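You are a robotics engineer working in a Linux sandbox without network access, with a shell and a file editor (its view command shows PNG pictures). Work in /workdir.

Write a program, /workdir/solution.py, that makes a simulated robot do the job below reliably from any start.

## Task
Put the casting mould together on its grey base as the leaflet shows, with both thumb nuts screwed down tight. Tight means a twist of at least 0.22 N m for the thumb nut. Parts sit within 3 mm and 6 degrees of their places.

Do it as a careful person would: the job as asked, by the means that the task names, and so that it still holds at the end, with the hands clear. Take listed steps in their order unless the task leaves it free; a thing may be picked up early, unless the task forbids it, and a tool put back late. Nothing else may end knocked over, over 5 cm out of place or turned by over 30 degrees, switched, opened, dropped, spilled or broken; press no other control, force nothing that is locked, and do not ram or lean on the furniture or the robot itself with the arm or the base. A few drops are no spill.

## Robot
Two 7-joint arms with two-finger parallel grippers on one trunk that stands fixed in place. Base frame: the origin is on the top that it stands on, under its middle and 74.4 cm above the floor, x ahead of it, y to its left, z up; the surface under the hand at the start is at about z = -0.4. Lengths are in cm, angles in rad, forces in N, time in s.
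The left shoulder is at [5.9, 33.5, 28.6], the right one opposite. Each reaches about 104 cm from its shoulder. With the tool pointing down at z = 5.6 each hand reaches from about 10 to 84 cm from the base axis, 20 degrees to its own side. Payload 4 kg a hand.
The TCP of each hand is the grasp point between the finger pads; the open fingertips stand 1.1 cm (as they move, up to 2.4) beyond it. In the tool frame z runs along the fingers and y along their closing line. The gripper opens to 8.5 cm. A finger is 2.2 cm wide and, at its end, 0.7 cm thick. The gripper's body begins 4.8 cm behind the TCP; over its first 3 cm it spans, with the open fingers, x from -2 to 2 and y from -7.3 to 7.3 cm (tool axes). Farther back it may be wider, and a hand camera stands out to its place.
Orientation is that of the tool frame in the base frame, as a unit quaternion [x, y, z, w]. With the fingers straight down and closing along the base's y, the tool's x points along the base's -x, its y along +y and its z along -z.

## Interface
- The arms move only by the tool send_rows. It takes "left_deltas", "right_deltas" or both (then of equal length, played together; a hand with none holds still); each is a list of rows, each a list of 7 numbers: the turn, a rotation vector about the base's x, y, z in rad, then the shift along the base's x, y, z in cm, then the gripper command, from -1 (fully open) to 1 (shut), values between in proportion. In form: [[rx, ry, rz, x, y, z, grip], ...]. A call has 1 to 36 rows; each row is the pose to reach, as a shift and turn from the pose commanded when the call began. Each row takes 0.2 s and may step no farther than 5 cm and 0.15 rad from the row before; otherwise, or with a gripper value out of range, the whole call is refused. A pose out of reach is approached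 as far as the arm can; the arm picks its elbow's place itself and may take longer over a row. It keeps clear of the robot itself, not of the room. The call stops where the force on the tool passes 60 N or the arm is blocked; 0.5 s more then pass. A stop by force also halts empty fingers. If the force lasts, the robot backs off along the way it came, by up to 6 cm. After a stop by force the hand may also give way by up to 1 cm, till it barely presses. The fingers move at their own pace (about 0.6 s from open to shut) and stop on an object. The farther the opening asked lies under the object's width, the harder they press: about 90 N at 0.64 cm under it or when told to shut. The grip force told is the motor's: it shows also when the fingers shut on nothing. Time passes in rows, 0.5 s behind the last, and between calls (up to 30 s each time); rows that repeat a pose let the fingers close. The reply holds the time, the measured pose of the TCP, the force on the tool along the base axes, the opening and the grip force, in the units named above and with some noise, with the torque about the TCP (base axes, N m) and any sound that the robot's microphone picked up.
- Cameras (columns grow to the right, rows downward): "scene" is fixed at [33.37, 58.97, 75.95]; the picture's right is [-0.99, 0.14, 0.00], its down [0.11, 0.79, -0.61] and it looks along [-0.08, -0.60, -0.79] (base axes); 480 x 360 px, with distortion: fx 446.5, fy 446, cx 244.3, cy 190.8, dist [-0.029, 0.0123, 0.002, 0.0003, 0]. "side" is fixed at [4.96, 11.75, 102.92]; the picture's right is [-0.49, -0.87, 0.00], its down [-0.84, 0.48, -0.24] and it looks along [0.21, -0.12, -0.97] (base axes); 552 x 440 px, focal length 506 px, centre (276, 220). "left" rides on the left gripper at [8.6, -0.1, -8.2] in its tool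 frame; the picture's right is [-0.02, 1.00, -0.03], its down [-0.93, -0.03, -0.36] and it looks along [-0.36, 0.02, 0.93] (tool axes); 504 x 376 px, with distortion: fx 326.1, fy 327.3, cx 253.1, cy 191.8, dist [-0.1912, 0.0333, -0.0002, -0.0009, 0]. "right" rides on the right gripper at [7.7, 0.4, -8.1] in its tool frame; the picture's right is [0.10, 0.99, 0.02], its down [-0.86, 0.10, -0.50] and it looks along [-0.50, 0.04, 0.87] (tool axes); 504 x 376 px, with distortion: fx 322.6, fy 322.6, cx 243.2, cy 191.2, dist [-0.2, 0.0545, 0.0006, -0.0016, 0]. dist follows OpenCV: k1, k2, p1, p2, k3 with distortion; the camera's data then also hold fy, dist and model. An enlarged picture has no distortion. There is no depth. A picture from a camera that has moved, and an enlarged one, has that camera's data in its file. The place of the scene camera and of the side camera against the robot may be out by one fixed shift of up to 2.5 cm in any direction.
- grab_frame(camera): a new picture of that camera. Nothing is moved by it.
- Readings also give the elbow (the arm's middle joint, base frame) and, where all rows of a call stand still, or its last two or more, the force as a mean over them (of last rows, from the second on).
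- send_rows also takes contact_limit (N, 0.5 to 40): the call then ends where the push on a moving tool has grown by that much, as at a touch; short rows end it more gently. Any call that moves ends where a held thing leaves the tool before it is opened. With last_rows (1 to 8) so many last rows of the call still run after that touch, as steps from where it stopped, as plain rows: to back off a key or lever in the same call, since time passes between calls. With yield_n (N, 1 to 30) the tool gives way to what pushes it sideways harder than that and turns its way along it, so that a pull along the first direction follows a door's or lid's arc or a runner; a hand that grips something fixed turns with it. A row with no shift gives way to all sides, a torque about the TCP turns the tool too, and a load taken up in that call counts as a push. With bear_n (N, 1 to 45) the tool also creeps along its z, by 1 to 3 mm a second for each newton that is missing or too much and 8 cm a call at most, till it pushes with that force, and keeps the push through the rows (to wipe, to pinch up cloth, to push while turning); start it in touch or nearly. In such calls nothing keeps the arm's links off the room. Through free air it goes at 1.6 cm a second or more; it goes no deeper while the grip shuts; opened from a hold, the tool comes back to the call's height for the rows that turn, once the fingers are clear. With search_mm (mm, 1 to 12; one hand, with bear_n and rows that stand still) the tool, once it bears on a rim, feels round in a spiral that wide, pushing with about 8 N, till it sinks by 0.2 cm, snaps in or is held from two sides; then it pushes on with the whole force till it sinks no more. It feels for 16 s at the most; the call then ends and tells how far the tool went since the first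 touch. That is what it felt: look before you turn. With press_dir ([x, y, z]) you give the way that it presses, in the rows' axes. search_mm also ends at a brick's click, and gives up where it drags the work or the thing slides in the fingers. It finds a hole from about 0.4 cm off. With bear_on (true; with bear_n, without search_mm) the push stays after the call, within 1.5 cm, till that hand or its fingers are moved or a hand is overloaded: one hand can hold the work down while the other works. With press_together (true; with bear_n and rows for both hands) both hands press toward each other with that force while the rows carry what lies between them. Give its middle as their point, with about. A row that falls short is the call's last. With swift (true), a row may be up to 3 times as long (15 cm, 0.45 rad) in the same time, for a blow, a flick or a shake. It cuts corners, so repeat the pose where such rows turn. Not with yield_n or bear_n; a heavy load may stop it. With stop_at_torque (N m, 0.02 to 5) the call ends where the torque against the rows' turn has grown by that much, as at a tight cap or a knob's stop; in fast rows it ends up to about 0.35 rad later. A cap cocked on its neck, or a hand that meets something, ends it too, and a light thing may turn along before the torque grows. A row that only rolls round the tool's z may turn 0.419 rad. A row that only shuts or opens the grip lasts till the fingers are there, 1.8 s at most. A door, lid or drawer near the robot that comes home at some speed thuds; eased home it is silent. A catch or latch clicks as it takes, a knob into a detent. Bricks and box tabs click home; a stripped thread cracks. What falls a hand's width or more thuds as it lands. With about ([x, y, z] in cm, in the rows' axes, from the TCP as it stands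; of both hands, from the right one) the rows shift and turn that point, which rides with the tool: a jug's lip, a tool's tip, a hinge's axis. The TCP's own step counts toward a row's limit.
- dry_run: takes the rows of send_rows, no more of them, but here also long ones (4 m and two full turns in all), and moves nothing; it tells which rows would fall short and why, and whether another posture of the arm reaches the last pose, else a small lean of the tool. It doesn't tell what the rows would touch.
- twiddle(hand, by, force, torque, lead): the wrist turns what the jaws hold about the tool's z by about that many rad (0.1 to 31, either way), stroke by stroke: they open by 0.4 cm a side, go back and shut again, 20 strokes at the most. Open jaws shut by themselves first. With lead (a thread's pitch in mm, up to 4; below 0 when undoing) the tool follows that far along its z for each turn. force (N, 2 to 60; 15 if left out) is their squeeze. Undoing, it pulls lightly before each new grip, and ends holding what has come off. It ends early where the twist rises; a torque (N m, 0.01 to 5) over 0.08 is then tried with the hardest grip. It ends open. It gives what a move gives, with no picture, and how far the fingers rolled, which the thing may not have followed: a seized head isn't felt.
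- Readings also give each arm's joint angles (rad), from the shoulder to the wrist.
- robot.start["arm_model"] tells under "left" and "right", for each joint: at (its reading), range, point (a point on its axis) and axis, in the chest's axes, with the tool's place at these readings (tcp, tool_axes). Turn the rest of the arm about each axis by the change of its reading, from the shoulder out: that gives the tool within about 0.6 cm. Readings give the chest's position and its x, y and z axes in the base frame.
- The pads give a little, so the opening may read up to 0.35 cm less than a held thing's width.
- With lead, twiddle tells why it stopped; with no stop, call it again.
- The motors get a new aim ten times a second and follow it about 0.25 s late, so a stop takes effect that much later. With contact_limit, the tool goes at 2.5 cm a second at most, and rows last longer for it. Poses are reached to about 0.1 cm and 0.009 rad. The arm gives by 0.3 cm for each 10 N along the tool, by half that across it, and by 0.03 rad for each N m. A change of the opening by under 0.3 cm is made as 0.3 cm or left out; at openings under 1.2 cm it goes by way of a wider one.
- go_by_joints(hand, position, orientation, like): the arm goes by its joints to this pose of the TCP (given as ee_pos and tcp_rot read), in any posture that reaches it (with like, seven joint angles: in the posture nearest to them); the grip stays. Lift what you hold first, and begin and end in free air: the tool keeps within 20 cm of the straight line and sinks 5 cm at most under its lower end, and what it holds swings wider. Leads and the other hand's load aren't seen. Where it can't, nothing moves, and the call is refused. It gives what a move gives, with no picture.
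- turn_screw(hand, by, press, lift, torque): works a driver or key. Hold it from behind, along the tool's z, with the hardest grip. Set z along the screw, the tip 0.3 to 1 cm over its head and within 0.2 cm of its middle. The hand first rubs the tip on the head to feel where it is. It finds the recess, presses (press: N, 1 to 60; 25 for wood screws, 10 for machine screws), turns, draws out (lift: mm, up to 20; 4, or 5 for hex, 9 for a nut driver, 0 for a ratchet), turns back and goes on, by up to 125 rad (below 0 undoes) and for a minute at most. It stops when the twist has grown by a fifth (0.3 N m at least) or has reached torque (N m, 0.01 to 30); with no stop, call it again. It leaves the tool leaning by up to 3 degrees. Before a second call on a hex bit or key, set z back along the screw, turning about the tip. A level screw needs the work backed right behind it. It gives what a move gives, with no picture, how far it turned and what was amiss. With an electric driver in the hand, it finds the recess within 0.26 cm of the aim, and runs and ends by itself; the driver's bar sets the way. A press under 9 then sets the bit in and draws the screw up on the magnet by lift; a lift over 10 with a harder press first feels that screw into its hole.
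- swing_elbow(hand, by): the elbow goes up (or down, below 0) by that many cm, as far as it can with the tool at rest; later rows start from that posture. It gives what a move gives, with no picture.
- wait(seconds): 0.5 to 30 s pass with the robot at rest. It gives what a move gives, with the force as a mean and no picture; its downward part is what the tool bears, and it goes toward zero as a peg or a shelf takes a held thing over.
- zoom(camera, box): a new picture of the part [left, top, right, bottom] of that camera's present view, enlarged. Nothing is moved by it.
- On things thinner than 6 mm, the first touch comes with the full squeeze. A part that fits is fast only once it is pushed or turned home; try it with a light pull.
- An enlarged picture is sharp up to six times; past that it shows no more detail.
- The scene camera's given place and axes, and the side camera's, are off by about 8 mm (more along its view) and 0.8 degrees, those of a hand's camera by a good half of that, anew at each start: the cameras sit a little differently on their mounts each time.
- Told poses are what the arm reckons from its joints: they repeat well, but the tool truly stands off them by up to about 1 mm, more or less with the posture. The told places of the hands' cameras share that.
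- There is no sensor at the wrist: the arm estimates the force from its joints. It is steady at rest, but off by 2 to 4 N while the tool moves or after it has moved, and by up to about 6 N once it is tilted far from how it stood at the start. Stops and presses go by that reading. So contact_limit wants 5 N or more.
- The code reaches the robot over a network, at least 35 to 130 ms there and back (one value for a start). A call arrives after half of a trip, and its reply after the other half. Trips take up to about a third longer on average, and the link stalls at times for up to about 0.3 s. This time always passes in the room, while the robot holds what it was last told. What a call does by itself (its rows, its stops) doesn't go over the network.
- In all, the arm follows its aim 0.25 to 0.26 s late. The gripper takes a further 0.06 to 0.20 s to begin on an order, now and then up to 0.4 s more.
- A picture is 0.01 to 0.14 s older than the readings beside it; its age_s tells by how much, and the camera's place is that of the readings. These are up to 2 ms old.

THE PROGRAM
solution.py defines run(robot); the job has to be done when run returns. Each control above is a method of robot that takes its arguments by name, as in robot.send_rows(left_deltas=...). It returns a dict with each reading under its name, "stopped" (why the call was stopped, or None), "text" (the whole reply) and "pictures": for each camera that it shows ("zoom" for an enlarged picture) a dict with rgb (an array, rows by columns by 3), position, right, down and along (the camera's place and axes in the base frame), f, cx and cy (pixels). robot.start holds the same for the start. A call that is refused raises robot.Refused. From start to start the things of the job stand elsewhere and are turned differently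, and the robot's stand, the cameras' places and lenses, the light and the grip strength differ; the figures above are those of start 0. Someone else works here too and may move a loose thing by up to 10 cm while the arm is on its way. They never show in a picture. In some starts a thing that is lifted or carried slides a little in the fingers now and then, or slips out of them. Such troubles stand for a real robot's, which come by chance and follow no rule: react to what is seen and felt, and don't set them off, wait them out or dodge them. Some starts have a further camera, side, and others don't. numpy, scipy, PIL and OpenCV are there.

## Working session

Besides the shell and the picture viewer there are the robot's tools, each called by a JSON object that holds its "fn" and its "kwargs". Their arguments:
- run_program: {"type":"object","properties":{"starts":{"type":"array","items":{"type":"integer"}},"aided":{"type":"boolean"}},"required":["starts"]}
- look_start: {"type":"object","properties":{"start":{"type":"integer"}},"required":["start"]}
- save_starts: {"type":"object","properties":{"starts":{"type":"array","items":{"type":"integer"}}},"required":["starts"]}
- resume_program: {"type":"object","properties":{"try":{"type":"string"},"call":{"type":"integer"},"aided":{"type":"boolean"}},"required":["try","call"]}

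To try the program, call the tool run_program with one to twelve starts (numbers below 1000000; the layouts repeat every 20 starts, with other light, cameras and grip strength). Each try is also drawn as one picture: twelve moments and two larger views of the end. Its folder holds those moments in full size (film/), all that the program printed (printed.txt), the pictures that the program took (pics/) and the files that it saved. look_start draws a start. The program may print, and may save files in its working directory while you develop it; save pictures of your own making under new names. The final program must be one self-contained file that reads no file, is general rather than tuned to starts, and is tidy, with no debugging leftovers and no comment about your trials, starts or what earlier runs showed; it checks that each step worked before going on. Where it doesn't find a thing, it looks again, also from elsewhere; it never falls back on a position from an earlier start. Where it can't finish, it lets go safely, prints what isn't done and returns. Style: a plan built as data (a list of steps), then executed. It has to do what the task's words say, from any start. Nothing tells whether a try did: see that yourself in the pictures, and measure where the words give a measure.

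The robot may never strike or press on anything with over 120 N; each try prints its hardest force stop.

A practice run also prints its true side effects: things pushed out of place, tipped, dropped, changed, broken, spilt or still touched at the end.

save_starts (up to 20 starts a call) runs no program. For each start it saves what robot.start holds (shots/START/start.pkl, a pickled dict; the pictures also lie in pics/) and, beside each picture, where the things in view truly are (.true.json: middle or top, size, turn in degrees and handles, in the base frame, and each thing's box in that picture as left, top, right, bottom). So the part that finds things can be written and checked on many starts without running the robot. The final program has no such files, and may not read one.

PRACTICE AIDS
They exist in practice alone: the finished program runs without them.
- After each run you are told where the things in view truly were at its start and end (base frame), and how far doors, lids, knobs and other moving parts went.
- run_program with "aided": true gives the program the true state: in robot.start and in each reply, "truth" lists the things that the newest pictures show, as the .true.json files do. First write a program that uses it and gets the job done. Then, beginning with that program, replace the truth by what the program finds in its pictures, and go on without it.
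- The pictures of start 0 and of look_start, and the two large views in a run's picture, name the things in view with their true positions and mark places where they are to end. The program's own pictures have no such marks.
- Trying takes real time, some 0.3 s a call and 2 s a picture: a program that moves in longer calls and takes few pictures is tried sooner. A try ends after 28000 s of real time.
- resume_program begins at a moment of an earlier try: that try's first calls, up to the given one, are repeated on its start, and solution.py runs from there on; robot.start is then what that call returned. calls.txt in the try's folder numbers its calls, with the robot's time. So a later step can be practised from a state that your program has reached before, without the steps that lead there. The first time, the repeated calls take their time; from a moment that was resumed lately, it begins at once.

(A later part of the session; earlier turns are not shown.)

```bash
cd /workdir; cat src/d_arm.py
```

```text
# ---------------------------------------------------------------- the arms

DOWN = turn(PI * Y)
WIDEST = 8.5
GAPE = 1.2  # how much wider than a part the fingers open to pass it
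SHUT_TIPS = Shape(rim(rectangle(1.1, 0.75), 0, 0.2), [box((-1.1, 1.1), (-0.75, 0.75), (-0.6, 0))])


class Setback(Exception):
    """An attempt failed in a way that another one may mend."""


class Refusal(Setback):
    """A move could not be made as it was asked for."""


def fingertip(opening):
    """How far the fingertips stand beyond the TCP."""
    return np.sqrt(5.75 ** 2 - (opening / 2 - 0.55) ** 2) - 3.33


def finger_boxes(opening):
    tip, pad = fingertip(opening), opening / 2
    tiers = [(1.1, pad, pad + 0.75, tip, tip - 0.6), (1.1, pad, pad + 1.35, tip - 0.6, tip - 3.7),
             (1.4, pad, pad + 3.1, tip - 3.7, tip - 5.6), (1.95, pad, pad + 1.4, tip - 3.7, -4.5),
             (1.95, 0.6, pad + 1.2, -4.0, -7.0), (0.9, 3.0, 4.6 + pad / 2, tip - 5.0, -6.0),
             (0.9, 3.0, 6.3 + pad / 4, -5.0, -9.0)]
    return [box((-x, x), (i * y0, i * y1), zs) for x, y0, y1, *zs in tiers for i in BOTH]


def skin(boxes, step):
    """Points all over the boxes, as balls (x, y, z, radius) without size."""
    points = []
    for b in boxes:
        axes = [np.linspace(-h, h, int(2 * h / step) + 2) for h in b.half]
        grid = np.stack(np.meshgrid(*axes), -1).reshape(-1, 3)
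        grid = apply(b.pose, grid[(np.abs(grid) > b.half - 1e-6).any(1)])
        points.append(grid[b.gap(grid) < 0.2 * b.corner + 1e-3])
    points = np.vstack(points)
    return np.c_[points, np.zeros(len(points))]


def carried(poses, balls):
    """The balls, given in a frame, at each of that frame's poses."""
    return np.vstack([np.c_[apply(pose, balls[:, :3]), balls[:, 3]] for pose in poses])


def clearance(balls, solids, enough=3.0):
    """The least gap between balls and solids, as far as it is under `enough`."""
    low = (balls[:, :3] - balls[:, 3:]).min(0) - enough
    high = (balls[:, :3] + balls[:, 3:]).max(0) + enough
    for solid in solids:
        middle, span = solid.pose[:3, 3], np.abs(solid.pose[:3, :3]) @ solid.half
        if (middle + span > low).all() and (middle - span < high).all():
            near = balls[(np.abs(balls[:, :3] - middle) < span + balls[:, 3:] + enough).all(1)]
            if len(near):
                enough = min(enough, (solid.gap(near[:, :3]) - near[:, 3]).min())
    return enough


class Chain:
    """The kinematics of one arm."""

    def __init__(self, model, chest):
        self.limits = np.array(model["range"])
        self.points, self.axes = np.array(model["point"]) + chest, unit(np.array(model["axis"]))
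        self.tcp = make_pose(np.add(model["tcp"], chest), model["tool_axes"])
        upright = self.frames(-np.array([model["at"]]))[0]
        self.tcp = upright[6] @ self.tcp
        self.points = np.array([apply(f, p) for f, p in zip(upright, self.points)])
        self.axes = np.round([f[:3, :3] @ a for f, a in zip(upright, self.axes)])

    def frames(self, joints):
        """How each link is displaced, for each row of joint angles."""
        frame, frames = np.eye(4), []
        for point, axis, angles in zip(self.points, self.axes, joints.T):
            step = np.tile(np.eye(4), (len(angles), 1, 1))
            step[:, :3, :3] = Rotation.from_rotvec(angles[:, None] * axis).as_matrix()
            step[:, :3, 3] = point - step[:, :3, :3] @ point
            frame = frame @ step
            frames.append(frame)
        return np.stack(frames, 1)

    def tools(self, joints):
        return self.frames(joints)[:, 6] @ self.tcp

    def balls(self, joints):
        """Balls that cover the arm from above the shoulder to the gripper's palm."""
        frames = self.frames(np.atleast_2d(joints))
        shoulder, elbow, wrist = (frames[:, i, :3] @ np.r_[self.points[i], 1] for i in (1, 3, 5))
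        tcp = (frames[:, 6] @ self.tcp)[:, :3, 3]
        balls = [(elbow, 6.0), (wrist, 5.0)]
        balls += [(shoulder + t * (elbow - shoulder), 4.9) for t in np.linspace(0.4, 0.9, 6)]
        balls += [(elbow + t * (wrist - elbow), 4.3) for t in np.linspace(0.15, 0.85, 6)]
        balls += [(wrist + t * (tcp - wrist), 4.2) for t in np.linspace(0.12, 0.66, 6)]
        return np.vstack([np.c_[middle, np.full(len(middle), r)] for middle, r in balls])

    def postures(self, pose):
        """Joint angles for a pose, for several elbow places and both wrist flips, and their costs."""
        swivel = np.repeat([0, -0.3, 0.3, -0.6, 0.6, -1.0, 1.0], 2)
        flip, sign = np.resize(BOTH, len(swivel)), self.axes[:, 2]
        upper, fore = np.diff(self.points[[1, 3, 5], 2])
        goal = apply(pose @ inverse(self.tcp), self.points[5])
        aim = np.tile(goal - np.r_[self.points[0, :2], self.points[1, 2]], (len(swivel), 1))
        for _ in range(3):
            bend = np.arccos(np.clip(((aim ** 2).sum(1) - upper ** 2 - fore ** 2) / (2 * upper * fore), -1, 1))
            out, aside = fore * np.sin(bend) * [np.cos(swivel), sign[2] * np.sin(swivel)]
            radial = np.sqrt(np.maximum((aim[:, :2] ** 2).sum(1) - aside ** 2, 0))
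            joints = np.c_[sign[0] * (np.arctan2(aim[:, 1], aim[:, 0]) - np.arctan2(aside, radial)),
                           np.arctan2(radial, aim[:, 2]) - np.arctan2(out, upper + fore * np.cos(bend)),
                           swivel, bend]
            forearm = self.frames(joints)[:, 3]
            miss = goal - forearm[:, :3] @ np.r_[self.points[5], 1]
            aim += miss
        w = forearm[:, :3, :3].transpose(0, 2, 1) @ pose[:3, :3] @ self.tcp[:3, :3].T
        joints = np.c_[joints, sign[4] * np.arctan2(flip * w[:, 1, 2], flip * w[:, 0, 2]),
                       flip * np.arccos(np.clip(w[:, 2, 2], -1, 1)),
                       sign[6] * np.arctan2(flip * w[:, 2, 1], -flip * w[:, 2, 0])]
        spare = np.minimum(joints - self.limits[:, 0], self.limits[:, 1] - joints).min(1)
        cost = (0.6 * np.abs(swivel) + 0.2 * np.abs(joints[:, 4]) + 4 * np.maximum(0.3 - spare, 0)
                + 3 * np.maximum(0.35 - np.abs(joints[:, 5]), 0) + 2 * np.maximum(0.9 - bend, 0))
        possible = (spare > 0.06) & (bend > 0.4) & (np.linalg.norm(miss, axis=1) < 0.3)
        return joints, np.where(possible, cost, np.inf)


class Hand:
    """One arm with its gripper and camera."""

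    def __init__(self, robot, name, readings):
        self.robot, self.name, self.readings = robot, name, readings
        self.chain = Chain(robot.start["arm_model"][name], robot.start["chest position"])
        self.lens = Picture(robot.start["pictures"][name])
        self.told_mount = inverse(self.pose) @ self.lens.told
        self.correction, self.balance = np.eye(4), 1.0
        self.aim, self.asked = self.pose, WIDEST
        self.load, self.hold = None, None  # the part in the fingers, and the tool's pose in its frame
        self.width = 0.0                   # the part's width between the fingers
        self.attempts = 0                  # how often it was tried to place the part with this grip
        self.visit = None                  # the access by which the hand has gone in among things

    def read(self, what):
        return np.array(self.readings[f"{self.name}_{what}"])

    @property
    def pose(self):
        return shift(self.read("ee_pos")) @ turn(Rotation.from_quat(self.read("tcp_rot")).as_rotvec())

    @property
    def joints(self):
        return self.read("joint angles")

    @property
    def opening(self):
        return float(self.read("width"))

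    @property
    def mount(self):
        return self.told_mount @ self.correction

    def balls(self, opening, step):
        """Balls, in the tool's frame, that cover the fingers, the palm and the cameras on the wrist."""
        return np.vstack([skin(finger_boxes(opening), step), self.body()])

    def body(self):
        return np.array([(*apply(self.mount, -1.2 * Z), 3.0), (-4.0, 0, -9.0, 2.8),
                         *((5.6, y, -16.3, 2.4) for y in (-3, 0, 3)), *((0, 0, -z, 4.2) for z in (10, 15, 20))])

    def call(self, control, **arguments):
        try:
            reply = getattr(self.robot, control)(**arguments)
        except self.robot.Refused as refusal:
            raise Refusal(f"the {self.name} arm refused {control}: {refusal}") from None
        self.readings.update({key: value for key, value in reply.items() if key.startswith(HANDS)})
        if control != "zoom":
            self.aim = self.pose
        if part := self.load:
            part.pose = self.pose @ inverse(self.hold)
            if not self.feels(self.width) or "left the tool" in (reply["stopped"] or ""):
                part.astray, self.load, self.asked = True, None, self.width + GAPE
                raise Setback(f"a {part.kind.name} slipped out of the fingers")
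        return reply

    def feels(self, width):
        """Whether the fingers have stopped on something this wide."""
        return -min(0.4, width / 2) < self.opening - width < 0.3

    def send(self, changes, **options):
        grip = float(np.clip(1 - 2 * self.asked / WIDEST, -1, 1))
        rows = [[*map(float, change[3:]), *map(float, change[:3]), grip] for change in changes]
        aim = moved(self.aim, changes[-1])
        reply = self.call("send_rows", **{f"{self.name}_deltas": rows}, **options)
        self.aim = moved(aim, difference(aim, self.pose) * (1 if reply["stopped"] else 0.45))
        return reply

    def move(self, goal, step=2.5, **options):
        """Goes straight to a pose, in rows of about `step`."""
        change = difference(self.aim, goal)
        count = int(max(np.linalg.norm(change[:3]) / step, np.linalg.norm(change[3:]) / 0.1)) + 1
        return self.send(np.linspace(0, change, min(count, 36) + 1)[1:], **options)

    def sink(self, goal, step, way=Z):
        """Lines up with a pose and goes to it against `way`, or as far as the first touch."""
        change = difference(self.aim, goal)
        depth = change[:3] @ way
        left = np.linspace(depth, 0, min(int(abs(depth) / step) + 1, 36) + 1)[1:]
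        self.send(change - np.outer(left, np.r_[way, 0, 0, 0]), contact_limit=8)

    def grip(self, opening):
        self.asked = opening
        if abs(opening - self.opening) > 0.2:
            self.send(np.zeros((1, 6)))

    def leave(self):
        """Comes out from among things the way it went in."""
        if visit := self.visit:
            if not self.load:
                self.grip(self.asked)
            depth = difference(self.pose, visit.gate)[:3] @ visit.way
            if depth > 0.2:
                self.move(shift(depth * visit.way) @ self.pose, 0.9)
            self.move(visit.hover.pose, 2)
            self.visit = None

    def swing(self, goal, joints):
        """Goes to a pose by the joints."""
        reply = self.call("go_by_joints", hand=self.name, position=goal[:3, 3].tolist(),
                          orientation=Rotation.from_matrix(goal[:3, :3]).as_quat().tolist(), like=joints.tolist())
        if reply["stopped"] or distance(self.pose, goal) > 2:
            raise Setback(f"the {self.name} arm stopped on its way: {reply['stopped']}")

    def twist(self, by, torque, pitch):
        """Screws a nut on by so much; tells whether the twist rose to the torque before that."""
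        while by > 0.3:
            reply = self.call("twiddle", hand=self.name, by=float(min(by, 30)), torque=torque, lead=float(10 * pitch))
            self.asked = self.width + GAPE
            if reply["stopped"]:
                return "rose to the torque" in reply["stopped"]
            by -= max(reply["fingers rolled"], 1)
        return False

    def facing(self, eye, target):
        """The tool poses at which the camera looks from a place at a target."""
        return [pointing(eye, target) @ turn(roll * Z) @ inverse(self.mount) for roll in np.arange(12) * PI / 6]

    def picture(self, low, high):
        """An enlarged picture of a part of the view, given in shares of its width and height."""
        corners = np.r_[low * self.lens.size, high * self.lens.size]
        data = self.call("zoom", camera=self.name, box=corners.tolist())["pictures"]["zoom"]
        picture = Picture(data, self)
        self.correct(picture)
        tool = self.tool_in(picture)
        picture.fingers = [b.at(tool) for b in finger_boxes(self.opening)]
        return picture

    def correct(self, picture):
        picture.pose = picture.told @ self.correction
        picture.rgb = (picture.raw * self.balance).astype(np.float32)

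    def picture_of(self, points, border):
        """A picture that the points fill, with so many cm round them."""
        camera = self.pose @ self.mount
        around = points[:, None] + border * np.r_[camera[:3, :2].T, -camera[:3, :2].T]
        shares = np.clip(self.lens.project(around.reshape(-1, 3), camera) / self.lens.size, 0, 1)
        half = np.clip(np.ptp(shares, axis=0).max() / 2, 0.1, 0.5)
        middle = np.clip((shares.min(0) + shares.max(0)) / 2, half, 1 - half)
        return self.picture(middle - half, middle + half)

    def tool_in(self, picture):
        """The tool's pose at the time of a picture."""
        return picture.told @ inverse(self.told_mount)
```

```bash
cd /workdir; cat src/f_scene.py | sed -n 1,300p
```

```text
# ---------------------------------------------------------------- the scene

@dataclass(eq=False)
class Part:
    """A thing on the table. Once it is fitted, `seat` is its pose in the base's frame."""
    kind: Kind
    shape: Shape
    pose: np.ndarray
    seat: np.ndarray = None
    astray: bool = False  # it has to be looked for, beginning at its pose
    missed: int = 0       # how many searches for it were in vain

    def solids(self):
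        return self.shape.solids(self.pose)

    def points(self):
        return apply(self.pose, self.shape.points)


class Scene:
    """What is known of the robot's surroundings."""

    def __init__(self, hands):
        self.stand = [column(0, 0, 5.5, (-2, 5.5)), column(0, 0, 4.3, (5, 10)),
                      box((-10, 6.5), (-3.3, 3.3), (8.5, 12.5)),
                      column(0, 0, 2.3, (0, 100)).at(shift(-1, 0, 11) @ turn(-0.3 * Y))]
        for x, y, _ in (hand.chain.points[0] for hand in hands):
            self.stand += [column(x, y, 4.8, (-2, 20)), column(x, y, 6.3, (20, 33.5)),
                           box((x - 5.4, x + 5.4), (y - 5.4, y + 5.4), (-2, 0.5)),
                           box((x - 7, x), (y - 2.8, y + 2.8), (-2, 11))]
        self.table, self.scale, self.base, self.rack = 0.0, 1.25, None, None
        self.shapes, self.parts = {}, []
        self.furnish(turn(0.2 * Z) @ shift(46, 0, 0), (-36, 45), (3, 15))

    def furnish(self, mat, edges, leaflet, neighbour=NEIGHBOUR):
        """Places the walls, the leaflet and the neighbour's things, which all go by the mat."""
        (right, left), (foot, middle), (far, near) = edges, leaflet, neighbour
        self.mat, self.edges, self.leaflet = mat, edges, leaflet
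        sheet = box((0, 14), (-LEAFLET / 2 - 2, LEAFLET / 2 + 2), (0, 31))
        walls = [box((-120, 60), (right - 40, right - 3.2), (-80, 150)), box((23, 60), (-90, 120), (-80, 150))]
        things = [box(xs, (left + y, left + 60), (0, height)) for xs, y, height in (
            ((-16, far), near + 1, 11.5), ((-16, far), near, 2.5), ((-22, -15), NEIGHBOUR[1], 2.5),
            ((-42, -22), NEIGHBOUR[1], 6), ((0, 23), 13, 31))]
        self.room = [b.at(mat) for b in (*walls, *things, sheet.at(shift(foot - 0.5, middle, 0) @ turn(0.42 * Y)))]

    def floor(self, height=0.0):
        return box((-60, 120), (-120, 120), (self.table - 30, self.table + height))

    def known(self, without=()):
        return [part for part in (self.base, self.rack, *self.parts)
                if part and part not in without and (part is self.base or not part.astray)]

    def things(self, without=()):
        return [solid for part in self.known(without) for solid in part.solids()]

    def solids(self, without=()):
        return self.stand + self.room + self.things(without)

    def all_of(self, kind):
        return [part for part in self.parts if part.kind is kind]

    def loose(self, kind):
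        return [part for part in self.all_of(kind) if part.seat is None and not part.astray]

    def strays(self, kind):
        return [part for part in self.all_of(kind) if part.astray]

    def open_seats(self, kind):
        seats = [shift(np.multiply(seat[:3], self.scale)) @ turn(seat[3] * Z) for seat in seats_of(kind)]
        taken = [part.seat for part in self.all_of(kind) if part.seat is not None]
        return [seat for seat in seats if all(distance(seat, other) > 1 for other in taken)]

    def note(self, part, pose):
        """Notes where a part was seen, and whether that is in one of its seats."""
        part.pose, part.astray = pose, False
        for seat, twin in itertools.product(self.open_seats(part.kind), twins(part.kind)):
            place = self.base.pose @ seat @ twin
            play = difference(place, pose)
            screwed = min(play[2], 0) * (part.kind is NUT)
            if abs(play[5]) < 0.2 and alike(part.kind, raised(place, screwed), pose, 0.25, 0.09):
                part.pose, part.seat = moved(raised(place, screwed), play * (1, 1, 0, 0, 0, 1)), seat
                return

    def built(self):
        return [self.base] + [part for part in self.parts if part.seat is not None]

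    def mould(self):
        """The base and all that is fitted to it, as one shape."""
        placed = [(part.shape, inverse(self.base.pose) @ part.pose) for part in self.built()]
        return Shape(np.vstack([shape.edges(pose) for shape, pose in placed]),
                     [solid for shape, pose in placed for solid in shape.solids(pose)])

    def move_mould(self, pose):
        motion = pose @ inverse(self.base.pose)
        for part in self.built():
            part.pose = motion @ part.pose

    def spots(self, part, attitude=np.eye(4)):
        """Free places where a part can be put down in that attitude, the handiest first."""
        half = np.abs(attitude[:3, :3]) @ part.shape.half
        if part.kind.plate and half[1] < 1:
            slots = [self.rack.pose @ shift(0, y, RACK_FLOOR * self.scale + half[2]) @ attitude
                     for y in RACK_SLOTS * self.scale]
            free = [slot for slot in slots if clearance(np.array([[*slot[:3, 3], 1]]), self.things()) > 0]
            return sorted(free, key=lambda slot: -slot[0, 3])[:3]
        solids, radius = self.solids(), np.linalg.norm(half[:2])
        places = [np.array([x, y, self.table + half[2]]) for x in range(12, 42, 3) for y in range(-30, 30, 3)]
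        room = [(clearance(np.array([[*place, radius]]), solids, 6.0), place) for place in places]
        room.sort(key=lambda pair: 0.15 * np.linalg.norm(pair[1][:2] - (30, -4)) - pair[0])
        return [shift(place) @ turn(yaw * Z) @ attitude
                for gap, place in room[:3] if gap > 0.5 for yaw in (0, 3 * PI / 4)]

    def gap_under(self, nut):
        return (inverse(self.base.pose) @ nut.pose)[2, 3] - (COLLAR_TOP + NUT_HALF) * self.scale

    def guides(self, shape, seat):
        """The fitted parts whose grooves or notches a plate runs in."""
        balls = skin(shape.solids(seat), 0.5)
        return [part for part in self.built()[1:] if clearance(balls, part.shape.solids(part.seat)) < 0.15]


# ---------------------------------------------------------------- planning moves

CARRY_HEIGHT = 11.5
WRIST = 30.0  # how far the wrist is behind the TCP
LEVERS = np.array([3, 3, 3, 3, 2, 2, 1])  # how much each joint moves the tool
TILTS = np.radians([0, 15, -15, 30, -30, 45, -45, 58, -58])
Stance = namedtuple("Stance", "cost pose joints")
# The hand gets at a part's place from a hover, by way of a gate, and from there against `way`.
Access = namedtuple("Access", "cost hover gate way place")
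Grasp = namedtuple("Grasp", "cost hand part grip width access")
Meeting = namedtuple("Meeting", "cost give take")
Shove = namedtuple("Shove", "cost hand way access")
SHOVE_LENGTH = 5.2
NO_STANCE = Stance(np.inf, None, None)


def cheapest(options, default=None):
    return min((option for option in options if option and option.cost < np.inf),
               key=lambda option: option.cost, default=default)


def nearest(accesses, joints):
    """The best of the accesses for an arm that comes from these joint angles."""
    return cheapest(a._replace(cost=a.cost + 0.2 * np.abs(a.hover.joints - joints).max()) for a in accesses)


def crowding(gap, least, ample):
    """The cost of passing things at this gap."""
    return np.inf if gap < least else 2 * max(ample - gap, 0) / (ample - least)


def at_ease(tool):
    """Whether the tool points no higher than level, with the wrist away from the trunk."""
    x, y, _ = apply(tool, -WRIST * Z)
    return tool[2, 2] < 0.05 and (x > 10 or x > -5 and abs(y) > 25)


def along_pads(tool, direction):
    return unit(direction - (direction @ tool[:3, 1]) * tool[:3, 1])


def grip_for(pinch, tilt, shape, scale, ups):
    """The tool's pose in the part's frame for a pinch, leant about the closing line; None if it can't hold.

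    The fingertips keep off the surface on which the part rests with one of `ups` pointing up.
    """
    width = pinch.width * scale
    tip = scaled(pinch.pose, scale) @ turn(tilt * Y) @ shift((0.85 - 0.6 * abs(np.sin(tilt))) * Z)
    for up in ups:
        heights, way = shape.points @ up, along_pads(tip, up)
        corners = apply(tip, np.c_[rectangle(1.1, width / 2 + 0.7), np.zeros(4)])
        lack = heights.min() + min(0.2, np.ptp(heights) / 4) - (corners @ up).min()
        tip = shift(max(lack, 0) * way / max(way @ up, 0.3)) @ tip
    pad = [(x, width / 2 - 0.02, -z) for x in np.linspace(-0.8, 0.8, 5) for z in np.linspace(0.2, 1.8, 5)]
    if min(b.gap(apply(tip, np.array(pad))).min() for b in shape.boxes) > 0:
        return None
    return tip @ shift(-fingertip(width) * Z)


class Pilot:
    """Finds ways for the arms that keep clear of things, and moves them there."""

    def __init__(self, hands, scene):
        self.hands, self.scene = hands, scene
        self.random = np.random.default_rng(0)
        self.tried = []    # gates that were used; a further attempt prefers others
        self.refused = []  # postures that the robot would not go to

    def other(self, hand):
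        return self.hands[hand is self.hands[0]]

    def rest(self, hand):
        """The joint angles in which an arm is out of the other one's way."""
        heading = 1.0 if hand.name == "left" else yaw_of(self.scene.mat) + 0.2
        return np.array([hand.chain.axes[0, 2] * heading, -0.1, 0, 1.6, 0, 1.55, np.clip(hand.joints[6], -2.8, 2.8)])

    def arm(self, hand, joints):
        """Solids round an arm, with a margin."""
        joints = np.atleast_2d(joints)
        tool = np.array([(0, 0, -1, 4), (0, 4, -6, 3.5), (0, -4, -6, 3.5), (*hand.mount[:3, 3], 3.5)])
        balls = np.vstack([hand.chain.balls(joints), carried(hand.chain.tools(joints), tool)])
        return [column(x, y, r + 1.5, (z - r - 1, z + r + 1)) for x, y, z, r in balls]

    def obstacles(self, hand, without=()):
        """What a hand has to keep clear of while the other arm is at rest."""
        return self.scene.solids(without) + self.arm(self.other(hand), self.rest(self.other(hand)))

    def stance(self, hand, start, end, solids):
        """The best posture at `start` from which the tool can go straight to `end`."""
        (first, cost), (last, more) = hand.chain.postures(start), hand.chain.postures(end)
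        costs = np.maximum(cost, more) + np.where(np.abs(first - last).max(1) < 1.0, 0, np.inf)
        best = NO_STANCE
        for i in np.argsort(costs):
            if costs[i] < best.cost and all(np.abs(first[i] - joints).max() > 0.25 for joints in self.refused):
                gap = clearance(hand.chain.balls(np.array([first[i], last[i]])), solids)
                best = cheapest([best, Stance(costs[i] + crowding(gap, 0.5, 3), start, first[i])], NO_STANCE)
        return best

    def viewpoint(self, hand, poses, solids=None):
        """The stance, among tool poses, that is safe and soonest reached."""
        solids = (solids or self.obstacles(hand)) + [self.scene.floor(8)]
        balls = hand.balls(WIDEST, 2.0)
        stances = [self.stance(hand, pose, pose, solids) for pose in poses
                   if clearance(carried([pose], balls), solids) > 2]
        return cheapest(s._replace(cost=s.cost + 0.5 * np.abs(s.joints - hand.joints).max())
                        for s in stances if s.cost < np.inf)

    def vantage(self, hand, target, flaw, arm):
        """The best stance from which a camera sees the target past the other arm.

        flaw() gives the cost of the direction from the target to the camera.
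        """
        def cost_of(eye):
            ray = unit(eye - target)
            line = np.c_[np.linspace(target + 4 * ray, eye, 14), np.zeros(14)]
            gap = min(clearance(line[4:], arm), clearance(line, self.scene.stand + self.scene.room) + 1)
            return 2 * crowding(gap, -1, 3) + flaw(ray)

        camera = hand.pose @ hand.mount
        if unit(apply(inverse(camera), target))[2] > 0.95 and cost_of(camera[:3, 3]) < 1:
            if 26 < np.linalg.norm(camera[:3, 3] - target) < 50:
                return Stance(0, hand.pose, hand.joints)
        eyes = [target + reach * apply(turn(heading * Z) @ turn(-slope * Y), X)
                for reach, slope, count in ((34, 0.6, 16), (42, 0.8, 16), (36, 1.1, 10), (36, 1.4, 4))
                for heading in np.arange(count) * 2 * PI / count]
        best = NO_STANCE
        for cost, eye in sorted(((cost_of(eye), eye) for eye in eyes), key=lambda pair: pair[0]):
            if cost + 0.6 < best.cost:
                stance = self.viewpoint(hand, hand.facing(eye, target), self.scene.solids() + arm)
                if stance and clearance(self.sweep(hand, stance.joints, stance.joints), arm) > 2:
                    blocked = clearance(self.sweep(hand, hand.joints, stance.joints), arm) < 1
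                    cost += stance.cost + 0.5 * abs(stance.joints[0] - self.rest(hand)[0]) + 3 * blocked
                    best = cheapest([best, stance._replace(cost=cost)])
        return best

    def look(self, target, flaw):
        """Points the camera of an empty hand at a target; gives that hand, or None."""
        stances = {hand: self.vantage(hand, target, flaw, self.arm(self.other(hand), self.rest(self.other(hand))))
                   for hand in self.hands if not hand.load}
        hand = min(stances, key=lambda hand: stances[hand].cost)
        if stances[hand].cost == np.inf:
            return None
        hand.grip(WIDEST)
        self.go(hand, stances[hand])
        return hand

    def watch(self, hand, part, grip):
        """Brings the other hand's camera to where it sees, from the side, the place that this hand visits."""
        watcher, place = self.other(hand), hand.visit.place
        target = place[:3, 3] + 2 * Z
        down = self.stance(hand, place @ grip, hand.pose, [])
        arm = self.arm(hand, [hand.joints] + [down.joints] * (down.joints is not None))
        own = unit((place @ grip @ hand.mount)[:3, 3] - target)

        def flaw(ray):
            edge_on = part.kind.plate * max(0.5 - abs(ray @ place[:3, 1]), 0)
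            return 12 * (max(ray @ own - 0.6, 0) + edge_on) + 3 * max(ray[2] - 0.65, 0)

        stance = self.vantage(watcher, target, flaw, arm)
        if stance.cost < np.inf:
            watcher.grip(WIDEST)
            self.travel(watcher, stance)

    def access(self, hand, shape, place, grip, fingers, rise, solids):
        """How the hand gets at a part in a place, with the gate so far (a vector) from it; or None."""
        tool = place @ grip
        if tool[2, 2] > -0.45 or clearance(carried([tool], fingers), [self.scene.floor()]) < 0.1:
            return None
        hover = self.stance(hand, self.hover_over(shape, place, tool, rise), tool, solids)
        if hover.cost == np.inf:
            return None
        path = [shift(rise * t) @ tool for t in (0, 0.5, 1)]
        path += [moved(path[2], difference(path[2], hover.pose) * t) for t in (0.3, 0.65, 1)]
        cost = (hover.cost + 1.5 * np.arccos(min(-tool[2, 2], 1))
                + 2 * sum(distance(gate, path[2]) < 1.5 and angle(gate, path[2]) < 0.3 for gate in self.tried)
                + crowding(clearance(carried(path, fingers), solids, 1.0), 0.15, 1.0)
                + crowding(clearance(carried(path[3:], skin(shape.solids(inverse(grip)), 1.0)), solids, 0.6), 0, 0.6))
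```

```bash
cd /workdir; cat src/f_scene.py | sed -n 300,545p; cat src/b_kit.py
```

```text
                + crowding(clearance(carried(path[3:], skin(shape.solids(inverse(grip)), 1.0)), solids, 0.6), 0, 0.6))
        return Access(cost, hover, path[2], unit(rise), place) if cost < np.inf else None

    def hover_over(self, shape, place, tool, rise):
        out = Z - tool[:3, 2]
        climb = self.scene.table + CARRY_HEIGHT - apply(place, shape.points)[:, 2].min() - rise[2]
        return shift(rise + out / out[2] * max(climb, 1)) @ tool

    def picks(self, hand, part, pinch, tilt, ups=(), solids=None):
        """The grasps by which a hand can take a part where it lies."""
        width = pinch.width * self.scene.scale
        solids, fingers = solids or self.obstacles(hand, [part]), hand.balls(width + GAPE, 0.7)
        for place in (part.pose @ twin for twin in twins(part.kind)):
            grip = grip_for(pinch, tilt, part.shape, self.scene.scale, [place[2, :3], *ups])
            if grip is not None:
                access = self.access(hand, part.shape, place, grip, fingers, 3 * along_pads(place @ grip, Z), solids)
                if access:
                    cost = access.cost + 0.1 * np.abs(access.hover.joints - hand.joints).max()
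                    yield Grasp(cost, hand, part, grip, width, access)

    def puts(self, hand, part, grip, width, places, rise):
        """The accesses by which a hand can bring a part, so gripped, to one of the places."""
        solids, fingers = self.obstacles(hand, [part]), hand.balls(width + GAPE, 0.7)
        return [access for place, twin in itertools.product(places, twins(part.kind))
                if (access := self.access(hand, part.shape, place @ twin, grip, fingers, rise * Z, solids))]

    def put(self, hand, places, rise):
        """The best access for the part in a hand, or None."""
        return nearest(self.puts(hand, hand.load, hand.hold, hand.width, places, rise), hand.joints)

    def grasp(self, parts, places, rise, tilts=TILTS):
        """The best grasp that takes one of the parts to one of the places, or None."""
        best = None
        for tilt, hand, pinch, part in itertools.product(tilts, self.hands, parts[0].kind.pinches, parts):
            if best and best.cost < 3 * abs(tilt) + 0.6:
                continue
            puts = {}
            for grasp in self.picks(hand, part, pinch, tilt, [Z]):
                if not best or grasp.cost < best.cost:
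                    key = tuple(grasp.grip[:3, 3].round(1))
                    if key not in puts:
                        puts[key] = self.puts(hand, part, grasp.grip, grasp.width, places, rise)
                    if put := nearest(puts[key], grasp.access.hover.joints):
                        best = cheapest([best, grasp._replace(cost=grasp.cost + put.cost)])
        return best

    def salvage(self, parts):
        """The best grasp on fallen parts, if possible one from which the other hand can take over; or None."""
        kind = parts[0].kind
        choices = itertools.product(self.hands, parts, kind.pinches + kind.spares,
                                    np.radians(np.arange(-60, 61, 15) if kind.plate else np.arange(-180, 180, 15)))
        grasps = sorted((grasp for choice in choices for grasp in self.picks(*choice)), key=lambda g: g.cost)
        return next((g for g in grasps if any(self.takeovers(g.hand, g.part, g.grip, g.width))), cheapest(grasps))

    def poke(self, hand, tip, rise, solids):
        """How a hand gets the tip of its shut fingers to a pose, or just over it; or None."""
        tip = raised(tip, np.abs(tip[2, :2]) @ SHUT_TIPS.half[:2])
        return self.access(hand, SHUT_TIPS, tip, shift(-fingertip(0) * Z), hand.balls(0, 0.7), rise, solids)

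    def brace(self, grasp):
        """How the other hand can press on a corner of the base while this grasp's hand rolls all round; or None."""
        scene, body, helper = self.scene, grasp.hand.body(), self.other(grasp.hand)
        x, y, z = (grasp.part.pose @ grasp.grip)[:3, 3]
        arm = self.arm(grasp.hand, grasp.access.hover.joints)
        solids = scene.solids() + arm + [column(x, y, max(np.hypot(*body.T[:2]) + body[:, 3]) + 1, (z + 4, z + 24))]
        accesses = []
        for corner, heading, tilt, roll in itertools.product(rectangle(8.3, 5.9) * scene.scale, (-0.8, 0, 0.8),
                                                             (0.6, 0.9), np.arange(4) * PI / 2):
            outward = turn((np.arctan2(*np.sign(corner[::-1])) + heading) * Z)
            tip = scene.base.pose @ shift(*corner, 0.4) @ outward @ turn(tilt * Y) @ turn(roll * Z) @ DOWN
            if (access := self.poke(helper, tip, -5 * tip[:3, 2], solids)) and at_ease(access.hover.pose):
                joints = access.hover.joints
                cost = (2 * crowding(clearance(helper.chain.balls(joints), arm, 12), 1, 12)
                        + abs(joints[0] - self.rest(helper)[0]))
                accesses.append(access._replace(cost=access.cost + cost))
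        return nearest(accesses, helper.joints)

    def shove(self, part):
        """The best push with shut fingers that takes a part to where it has more room; or None."""
        balls, floor, options = skin(part.solids(), 0.6), self.scene.table + 0.15, []
        solids = [solid for solid in self.scene.solids([part]) if clearance(balls, [solid], 9) < 9]
        points, tips = balls[:, :3], skin([b.at(shift(-fingertip(0) * Z)) for b in finger_boxes(0)[:4]], 0.8)
        axis = part.pose[:3, np.argmax(part.shape.half - 20 * np.abs(part.pose[2, :3]))]

        def gaps(offset):
            return np.min([np.full(len(points), 3)] + [solid.gap(points + offset) for solid in solids], 0)

        for heading in spun(turn(np.arctan2(axis[1], axis[0]) * Z), 1, PI / 8):
            way = heading[:3, 0]
            steps = np.outer(np.linspace(0, SHOVE_LENGTH, 13), way)
            before, *passing, after = map(gaps, steps)
            if np.mean((before > 0.4) & (np.min(passing, 0) < 0)) > 0.03:
                continue
            for point, spin in itertools.product(self.random.permutation(points)[:150], spun(heading, 2, PI / 2)):
                tip = shift(*(point - 1.8 * way)[:2], max(point[2] - 0.6, floor)) @ spin @ DOWN
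                if tip[2, 3] < point[2] - 0.25 and clearance(carried([tip], tips), part.solids()) > 0.3:
                    gap = clearance(carried([shift(step) @ tip for step in steps], tips), solids)
                    lever = abs(np.cross(way, point - part.pose[:3, 3])[2])
                    options.append((crowding(gap, 0.1, 0.6) + 0.5 * lever - 5 * np.mean(after - before), tip, way))
        shoves = []
        for cost, tip, way in sorted(options, key=lambda option: option[0])[:60]:
            for hand, spin, tilt in itertools.product(self.hands, (0, PI), (0, 0.5, -0.5)):
                start, obstacles = tip @ turn(spin * Z) @ turn(tilt * Y), self.obstacles(hand, [part])
                access = cost < np.inf and self.poke(hand, start, 3 * Z, obstacles + part.solids())
                if access and self.poke(hand, shift(SHOVE_LENGTH * way) @ start, 3 * Z, obstacles):
                    shoves.append(Shove(cost + access.cost, hand, way, access))
        return cheapest(shoves)

    def takeovers(self, giver, part, hold, held_width):
        """The grasps by which the other hand can take, upright, a part that is held so."""
        taker = self.other(giver)
        gripper = finger_boxes(held_width) + finger_boxes(held_width + GAPE)
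        gripper += [column(x, y, r, (z - r, z + r)) for x, y, z, r in giver.body()]
        solids = [solid.at(hold @ shift(-back * Z)) for solid in gripper for back in (0, 3, 7)]
        for pinch, tilt in itertools.product(part.kind.pinches, TILTS):
            upright, width = grip_for(pinch, tilt, part.shape, self.scene.scale, [Z]), pinch.width * self.scene.scale
            if upright is not None:
                balls = carried([upright @ shift(-back * Z) for back in (0, 3, 7)], taker.balls(width + GAPE, 0.9))
                grasp = cheapest(Grasp(crowding(clearance(carried([twin], balls), solids, 1.5), 0.25, 1.5),
                                       taker, part, twin @ upright, width, None) for twin in twins(part.kind))
                if grasp:
                    yield grasp

    def meeting(self, giver, places, rise):
        """The giver's access and the taker's grasp for passing a part from hand to hand; or None."""
        taker, part, solids = self.other(giver), giver.load, self.scene.solids([giver.load])
        solids.append(self.scene.floor(8))

        def worth(grasp):
            puts = self.puts(taker, part, grasp.grip, grasp.width, places, rise)
            return grasp.cost + min([put.cost for put in puts] + [10 + grasp.grip[2, 2]])

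        def straight(hand, place, grip):
            tool = place @ grip
            back, outward = tool @ shift(-11 * Z), tool[1, 2] * BOTH[HANDS.index(hand.name)]
            if not at_ease(back) or outward > 0.3 or clearance(carried([tool], hand.balls(WIDEST, 2.0)), solids) < 2:
                return None
            hover = self.stance(hand, back, tool, solids)
            return cheapest([Access(hover.cost, hover, tool @ shift(-4 * Z), -tool[:3, 2], place)])

        for grasp in sorted(self.takeovers(giver, part, giver.hold, giver.width), key=worth)[:4]:
            meetings = []
            attitudes = Rotation.random(8000, self.random)
            lowered = np.maximum(*(attitudes.apply(grip[:3, 2])[:, 2] for grip in (giver.hold, grasp.grip))) < 0.05
            for attitude in attitudes[lowered].as_rotvec()[:700]:
                place = shift(self.random.uniform((22, -15, 14), (42, 20, 42))) @ turn(attitude)
                if (give := straight(giver, place, giver.hold)) and (take := straight(taker, place, grasp.grip)):
                    gap = clearance(taker.chain.balls(take.hover.joints), self.arm(giver, give.hover.joints), 8)
                    cost = give.cost + take.cost + crowding(gap, 2, 8) + 0.08 * place[2, 3]
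                    meetings.append(Meeting(cost, give, grasp._replace(access=take)))
            if meeting := cheapest(meetings):
                return meeting
        return None

    def enter(self, hand, access):
        """Takes a hand to the hover of an access."""
        self.tried.append(access.gate)
        self.go(hand, access.hover)
        hand.visit = access

    def join(self, hand, access):
        """Takes a hand to the hover of an access beside the other hand, which stays."""
        self.tried.append(access.gate)
        self.travel(hand, access.hover)
        hand.visit = access

    def go(self, hand, stance):
        """Takes an arm to a stance; the other one first makes room, if it has to."""
        other = self.other(hand)
        lower = [shift(0, 0, -6), shift(0, 0, -12)]
        balls = np.vstack([self.sweep(hand, hand.joints, stance.joints),
                           carried(lower, self.sweep(hand, stance.joints, stance.joints))])
        if clearance(balls, self.arm(other, other.joints)) < 2.5:
            self.park(other)
        self.travel(hand, stance)

    def park(self, hand):
        """Takes an arm to its rest; the other one goes first if it bars the way."""
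        try:
            self.retire(hand)
        except Refusal:
            self.retire(self.other(hand))
            self.retire(hand)

    def retire(self, hand):
        joints = self.rest(hand)
        pose = hand.chain.tools(joints[None])[0]
        if distance(pose, hand.pose) > 3:
            self.travel(hand, Stance(0, pose, joints))

    def sweep(self, hand, start, end):
        """Balls that cover an arm and its load on the way from one posture to another."""
        joints = np.linspace(start, end, int(np.ceil(np.abs((end - start) * LEVERS).max() / 0.2)) + 1)
        balls = hand.balls(hand.opening, 2.0)
        if hand.load:
            balls = np.vstack([balls, skin(hand.load.shape.solids(inverse(hand.hold)), 1.5)])
        return np.vstack([hand.chain.balls(joints), carried(hand.chain.tools(joints), balls)])

    def route(self, hand, end, direct):
        """The postures by way of which an arm gets to another; free ways are grown from both ends."""
        other, start = self.other(hand), hand.joints
        solids = self.scene.solids([hand.load]) + self.arm(other, other.joints) + [self.scene.floor(7)]
        margin = min(clearance(self.sweep(hand, joints, joints), solids, 2.4) for joints in (start, end)) - 0.4

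        def free(one, two):
            return clearance(self.sweep(hand, one, two), solids, margin) >= margin

        if direct and free(start, end):
            return []
        sides = [[start]], [[end]]
        for attempt in range(1200):
            margin = min(margin, 2.4 - attempt / 600)
            one, two = (side[self.random.integers(len(side))][-1] for side in sides)
            swerve = self.random.normal(0, 1, 7) * self.random.uniform(0.05, 0.3 + attempt / 2000)
            via = np.clip(one + self.random.uniform() * (two - one) + swerve, *(hand.chain.limits * 0.95).T)
            if via[3] < 0.4 or not at_ease(hand.chain.tools(via[None])[0]) or not free(via, via):
                continue
            links = []
            for side in sides:
                others = sorted(side[1:], key=lambda way: np.linalg.norm((way[-1] - via) * LEVERS))
                way = next((way for way in side[:1] + others[:2] if free(way[-1], via)), None)
                if way:
                    side.append(way + [via])
                    links.append(way[1:])
            if len(links) == 2:
                return links[0] + [via] + links[1][::-1]
        raise Refusal(f"the {hand.name} arm found no free way")

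    def travel(self, hand, stance):
        """Takes an arm to a stance, by another way where the robot refuses one."""
        if np.abs(stance.joints - hand.joints).max() < 0.002:
            return
        for direct in (True, False, False, False):
            vias = self.route(hand, stance.joints, direct)
            with suppress(Refusal):
                for joints in vias:
                    hand.swing(hand.chain.tools(joints[None])[0], joints)
                hand.swing(stance.pose, stance.joints)
                return
        self.refused.append(stance.joints)
        raise Refusal(f"the robot found no way for the {hand.name} arm")

# ---------------------------------------------------------------- the kit
# Proportions of the parts. The kit's size is one factor on them, measured at each start.
# A part's origin is its middle; the base's is the middle of its top, with x along the studs,
# and the rack's the middle of its foot.

BASE_THICKNESS, STUD_X, STUD_TOP, PEG_TOP = 1.8, 7.568, 5.525, 0.79
CORE_AT, POST_AT, WALL_TOP, COLLAR_TOP = 2.45, 4.9, 4.0, 4.8
RACK_FLOOR, RACK_TOP, RACK_SLOTS = 0.64, 1.36, 2.9 * (np.arange(6) - 2.5)
CORE_HALF, NUT_RADIUS, NUT_HALF, NUT_TRAVEL, PITCH = 0.9, 1.21, 0.64, 0.62, 0.1
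BOTH = (1, -1)


def base_model():
    edges = prism(rectangle(9.25, 6.84, 0.5), -BASE_THICKNESS, 0, 0.7, 0.07)
    marks = [rectangle(4.512, 0.191), rectangle(0.191, 4.512)]
    boxes = [box((-9.25, 9.25), (-6.84, 6.84), (-BASE_THICKNESS, 0), 0.5)]
    for i in BOTH:
        ring, square, stud = (i * CORE_AT, i * CORE_AT), (i * CORE_AT, -i * CORE_AT), (i * STUD_X, 0)
        marks += [circle(1.559, ring), circle(1.339, ring),
                  rectangle(1.433, 1.433, 0.26, square), rectangle(1.2125, 1.2125, 0, square)]
        marks += [rectangle(0.845, 0.845, 0, (i * POST_AT, j * POST_AT)) for j in BOTH]
        edges += prism(circle(0.3, stud, 24), 0, STUD_TOP - 0.08, 0.3, 0.0)
        boxes += [column(*stud, 0.3, (0, STUD_TOP)), column(*ring, 0.4, (0, PEG_TOP)),
                  column(*square, 0.4, (0, PEG_TOP))]
    return edges + [row for mark in marks for row in rim(mark, 0, 0.35, flat=True)], boxes


def rack_model():
    edges = prism(rectangle(6.0, 8.7, 0.6), 0, RACK_TOP, 0.35, 0.05)
    edges += [row for y in RACK_SLOTS for row in rim(rectangle(4.8, 0.27, 0, (0, y)), RACK_TOP, 0.35, flat=True)]
    bars = np.sort(np.r_[-8.7, 8.7, RACK_SLOTS - 0.27, RACK_SLOTS + 0.27]).reshape(-1, 2)
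    return edges, ([box((-6, 6), ys, (0, RACK_TOP)) for ys in bars] + [box((-6, 6), (-8.7, 8.7), (0, RACK_FLOOR))]
                   + [box((4.8 * i, 6 * i), (-8.7, 8.7), (0, RACK_TOP)) for i in BOTH])


def round_core_model():
    edges = [row for row in prism(circle(1.6), -CORE_HALF, CORE_HALF, 0.12, 0.02) if row[2] < 0.65]
    edges += rim(circle(1.6), CORE_HALF, 0.12, 1, 0.3) + rim(circle(0.44), -CORE_HALF, 0.07, flat=True)
    return edges, [column(0, 0, 1.6, (-CORE_HALF, CORE_HALF))]


def square_core_model():
    edges = prism(rectangle(1.45, 1.45, 0.32), -CORE_HALF, CORE_HALF, 0.14, 0.08)
    edges += rim(rectangle(0.45, 0.45), -CORE_HALF, 0.07, flat=True)
    return edges, [box((-1.45, 1.45), (-1.45, 1.45), (-CORE_HALF, CORE_HALF), 0.32)]


def post_model():
    face = np.array([(0.8, -0.25), (0.4, -0.25), (0.4, 0.25), (0.8, 0.25), (0.8, 0.8)])
    outline = np.vstack([face @ turn(i * PI / 2 * Z)[:2, :2].T for i in range(4)])
    ribs = [box((0.25 * i, 0.8 * i), (0.25 * j, 0.8 * j), (-2.5, 2.5)) for i in BOTH for j in BOTH]
    edges = prism(outline, -2.5, 2.5, 0.3, 0.035)
    edges += rim(outline, 2.5, 0.17, 1, 0.035) + rim(outline, -2.5, 0.17, -1, 0.035)
    return edges, ribs + [box((-0.4, 0.4), (-0.4, 0.4), (-2.5, 2.5))]


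def plate_model(right_half, blocks):
    boxes = [box((i * x0, i * x1), (-0.2, 0.2), zs) for x0, x1, *zs in blocks
             for i in (BOTH if x0 > 0 else (1,))]
    return stood_up(prism(mirrored(right_half), -0.2, 0.2, 0.18, 0.035)), boxes


def wall_model():
    return plate_model([(4.45, -2), (4.45, 2), (0.25, 2), (0.25, 1.05)],
                       [(-4.45, 4.45, -2, 1.05), (0.25, 4.45, -2, 2)])


def blue_divider_model():
    return plate_model([(4.65, -2), (4.65, 1.11), (5.63, 1.11), (5.63, 2), (0.26, 2), (0.26, -0.04)],
                       [(-4.65, 4.65, -2, -0.04), (0.26, 4.65, -2, 2), (0.26, 5.63, 1.11, 2)])


def yellow_divider_model():
    return plate_model([(0.26, 0.04), (0.26, -2), (4.65, -2), (4.65, 1.11), (5.63, 1.11), (5.63, 2)],
                       [(-4.65, 4.65, 0.04, 2), (0.26, 4.65, -2, 2), (-5.63, 5.63, 1.11, 2)])


def collar_model():
    edges = prism(rectangle(8.68, 5.865, 0.66), -0.4, 0.4, 0.35, 0.04)
    edges += prism(rectangle(4.585, 4.585)[::-1], -0.4, 0.4, 0.35, 0.04)
    boxes = []
    for i in BOTH:
        edges += rim(circle(0.38, (i * STUD_X, 0)), 0.4, 0.12, flat=True)
        boxes += [box((4.585 * i, 8.68 * i), (-5.865, 5.865), (-0.4, 0.4)),
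                  box((-8, 8), (4.585 * i, 5.865 * i), (-0.4, 0.4))]
    return edges, boxes


def nut_model():
    head, boss = (-0.16, NUT_HALF), (-NUT_HALF, 0)
    edges = prism(circle(NUT_RADIUS), *head, 0.1, 0.08) + prism(circle(0.7), *boss, 0.1, 0.0)
    edges += [row for i in BOTH for row in rim(circle(0.35), i * NUT_HALF, 0.06, flat=True)]
    return edges, [column(0, 0, NUT_RADIUS, head), column(0, 0, 0.7, boss)]


@dataclass(frozen=True)
class Colour:
    """Ranges of hue (degrees), saturation and brightness, with the base's grey at 90."""
    hue: tuple = (0, 360)
    saturation: tuple = (0, 1)
    brightness: float = 0

    def mask(self, rgb):
        hue, saturation, value = cv2.split(cv2.cvtColor(rgb, cv2.COLOR_RGB2HSV))
        return (((hue - self.hue[0]) % 360 <= self.hue[1] - self.hue[0]) & (value > self.brightness)
                & (saturation >= self.saturation[0]) & (saturation <= self.saturation[1]))


Pinch = namedtuple("Pinch", "pose width")


def pinches(points, width, count=1, attitude=np.eye(4)):
    """Places to grip a part, with the fingers pointing down it and closing in `count` directions."""
    return [Pinch(attitude @ shift(point) @ turn(2 * PI * i / count * Z) @ turn(PI * Y), width)
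            for point in points for i in range(count)]


@dataclass(frozen=True, eq=False)
class Kind:
    """A sort of part."""
    name: str
    model: object
    colour: Colour
    turns: int          # in how many turns about its z it looks the same; 0 for all
    entry: float        # how far it slides into its seat
    pinches: list
    spares: list        # further pinches, for a part that has fallen
    plate: bool = False
    reversible: bool = False


FLIP = turn(PI * X)
WAYS_UP = (np.eye(4), FLIP)
SIDEWAYS = turn(PI / 2 * X)
# A plate that has fallen may also be taken across its edges, by a corner, by its foot or by an end.
FALLEN_PLATE = (pinches([(2.9, 0, 0), (-2.9, 0, 0), (1.5, 0, 0), (-1.5, 0, 0)], 4.0, 2, SIDEWAYS)
                + pinches([(3.6, 0, 1.2)], 0.4, 2) + pinches([(2, 0, 1.2), (3.6, 0, 1.2)], 0.4, 2, FLIP)
                + pinches([(0, 0, 3.7)], 0.4, 2, turn(PI / 2 * Y)))
MAT, WOOD = Colour((165, 260), (0.08, 1)), Colour((5, 65), (0.24, 1))
ROUND_CORE = Kind("round core", round_core_model, Colour((315, 358), (0.22, 0.6)), 0, PEG_TOP,
                  pinches([(0, 0, 0.25)], 3.2), pinches([(0, 0, 0.8)], 2 * CORE_HALF, 2, SIDEWAYS))
SQUARE_CORE = Kind("square core", square_core_model, Colour((85, 165), (0.12, 0.6)), 4, PEG_TOP,
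                   pinches([(0, 0, 0.25)], 2.9), pinches([(0, 0, 0.8)], 2 * CORE_HALF, 2, SIDEWAYS))
POST = Kind("corner post", post_model, Colour(saturation=(0, 0.35), brightness=70), 4, 1.0,
            pinches([(0, 0, 1.5)], 1.6), pinches([(0, 0, 0)], 5.0, 1, SIDEWAYS), reversible=True)
WALL = Kind("mould wall", wall_model, Colour(saturation=(0, 0.17), brightness=135), 2, WALL_TOP,
            pinches([(0, 0, 1.2), (2, 0, 1.2), (-2, 0, 1.2)], 0.4), FALLEN_PLATE, plate=True)
BLUE_DIVIDER = Kind("blue divider", blue_divider_model, Colour((200, 240), (0.34, 1)), 2, WALL_TOP,
                    WALL.pinches, FALLEN_PLATE, plate=True)
YELLOW_DIVIDER = Kind("yellow divider", yellow_divider_model, Colour((34, 62), (0.38, 1), 120), 2, WALL_TOP,
                      pinches([(2, 0, 1.2)], 0.4, 2), FALLEN_PLATE, plate=True)
COLLAR = Kind("pouring collar", collar_model, Colour((8, 35), (0.42, 1)), 2, STUD_TOP - WALL_TOP,
              pinches([(0, 5.225, 0)], 1.28, 2), pinches([(3, 5.225, 0), (-3, 5.225, 0)], 1.28, 2), reversible=True)
NUT = Kind("thumb nut", nut_model, Colour((28, 62), (0.4, 1)), 0, STUD_TOP - COLLAR_TOP - NUT_TRAVEL,
           pinches([(0, 0, 0.45)], 2 * NUT_RADIUS), pinches([(0, 0, 0.4)], 2 * NUT_HALF, 2, SIDEWAYS))
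KINDS = (COLLAR, WALL, BLUE_DIVIDER, YELLOW_DIVIDER, ROUND_CORE, SQUARE_CORE, NUT, POST)
```

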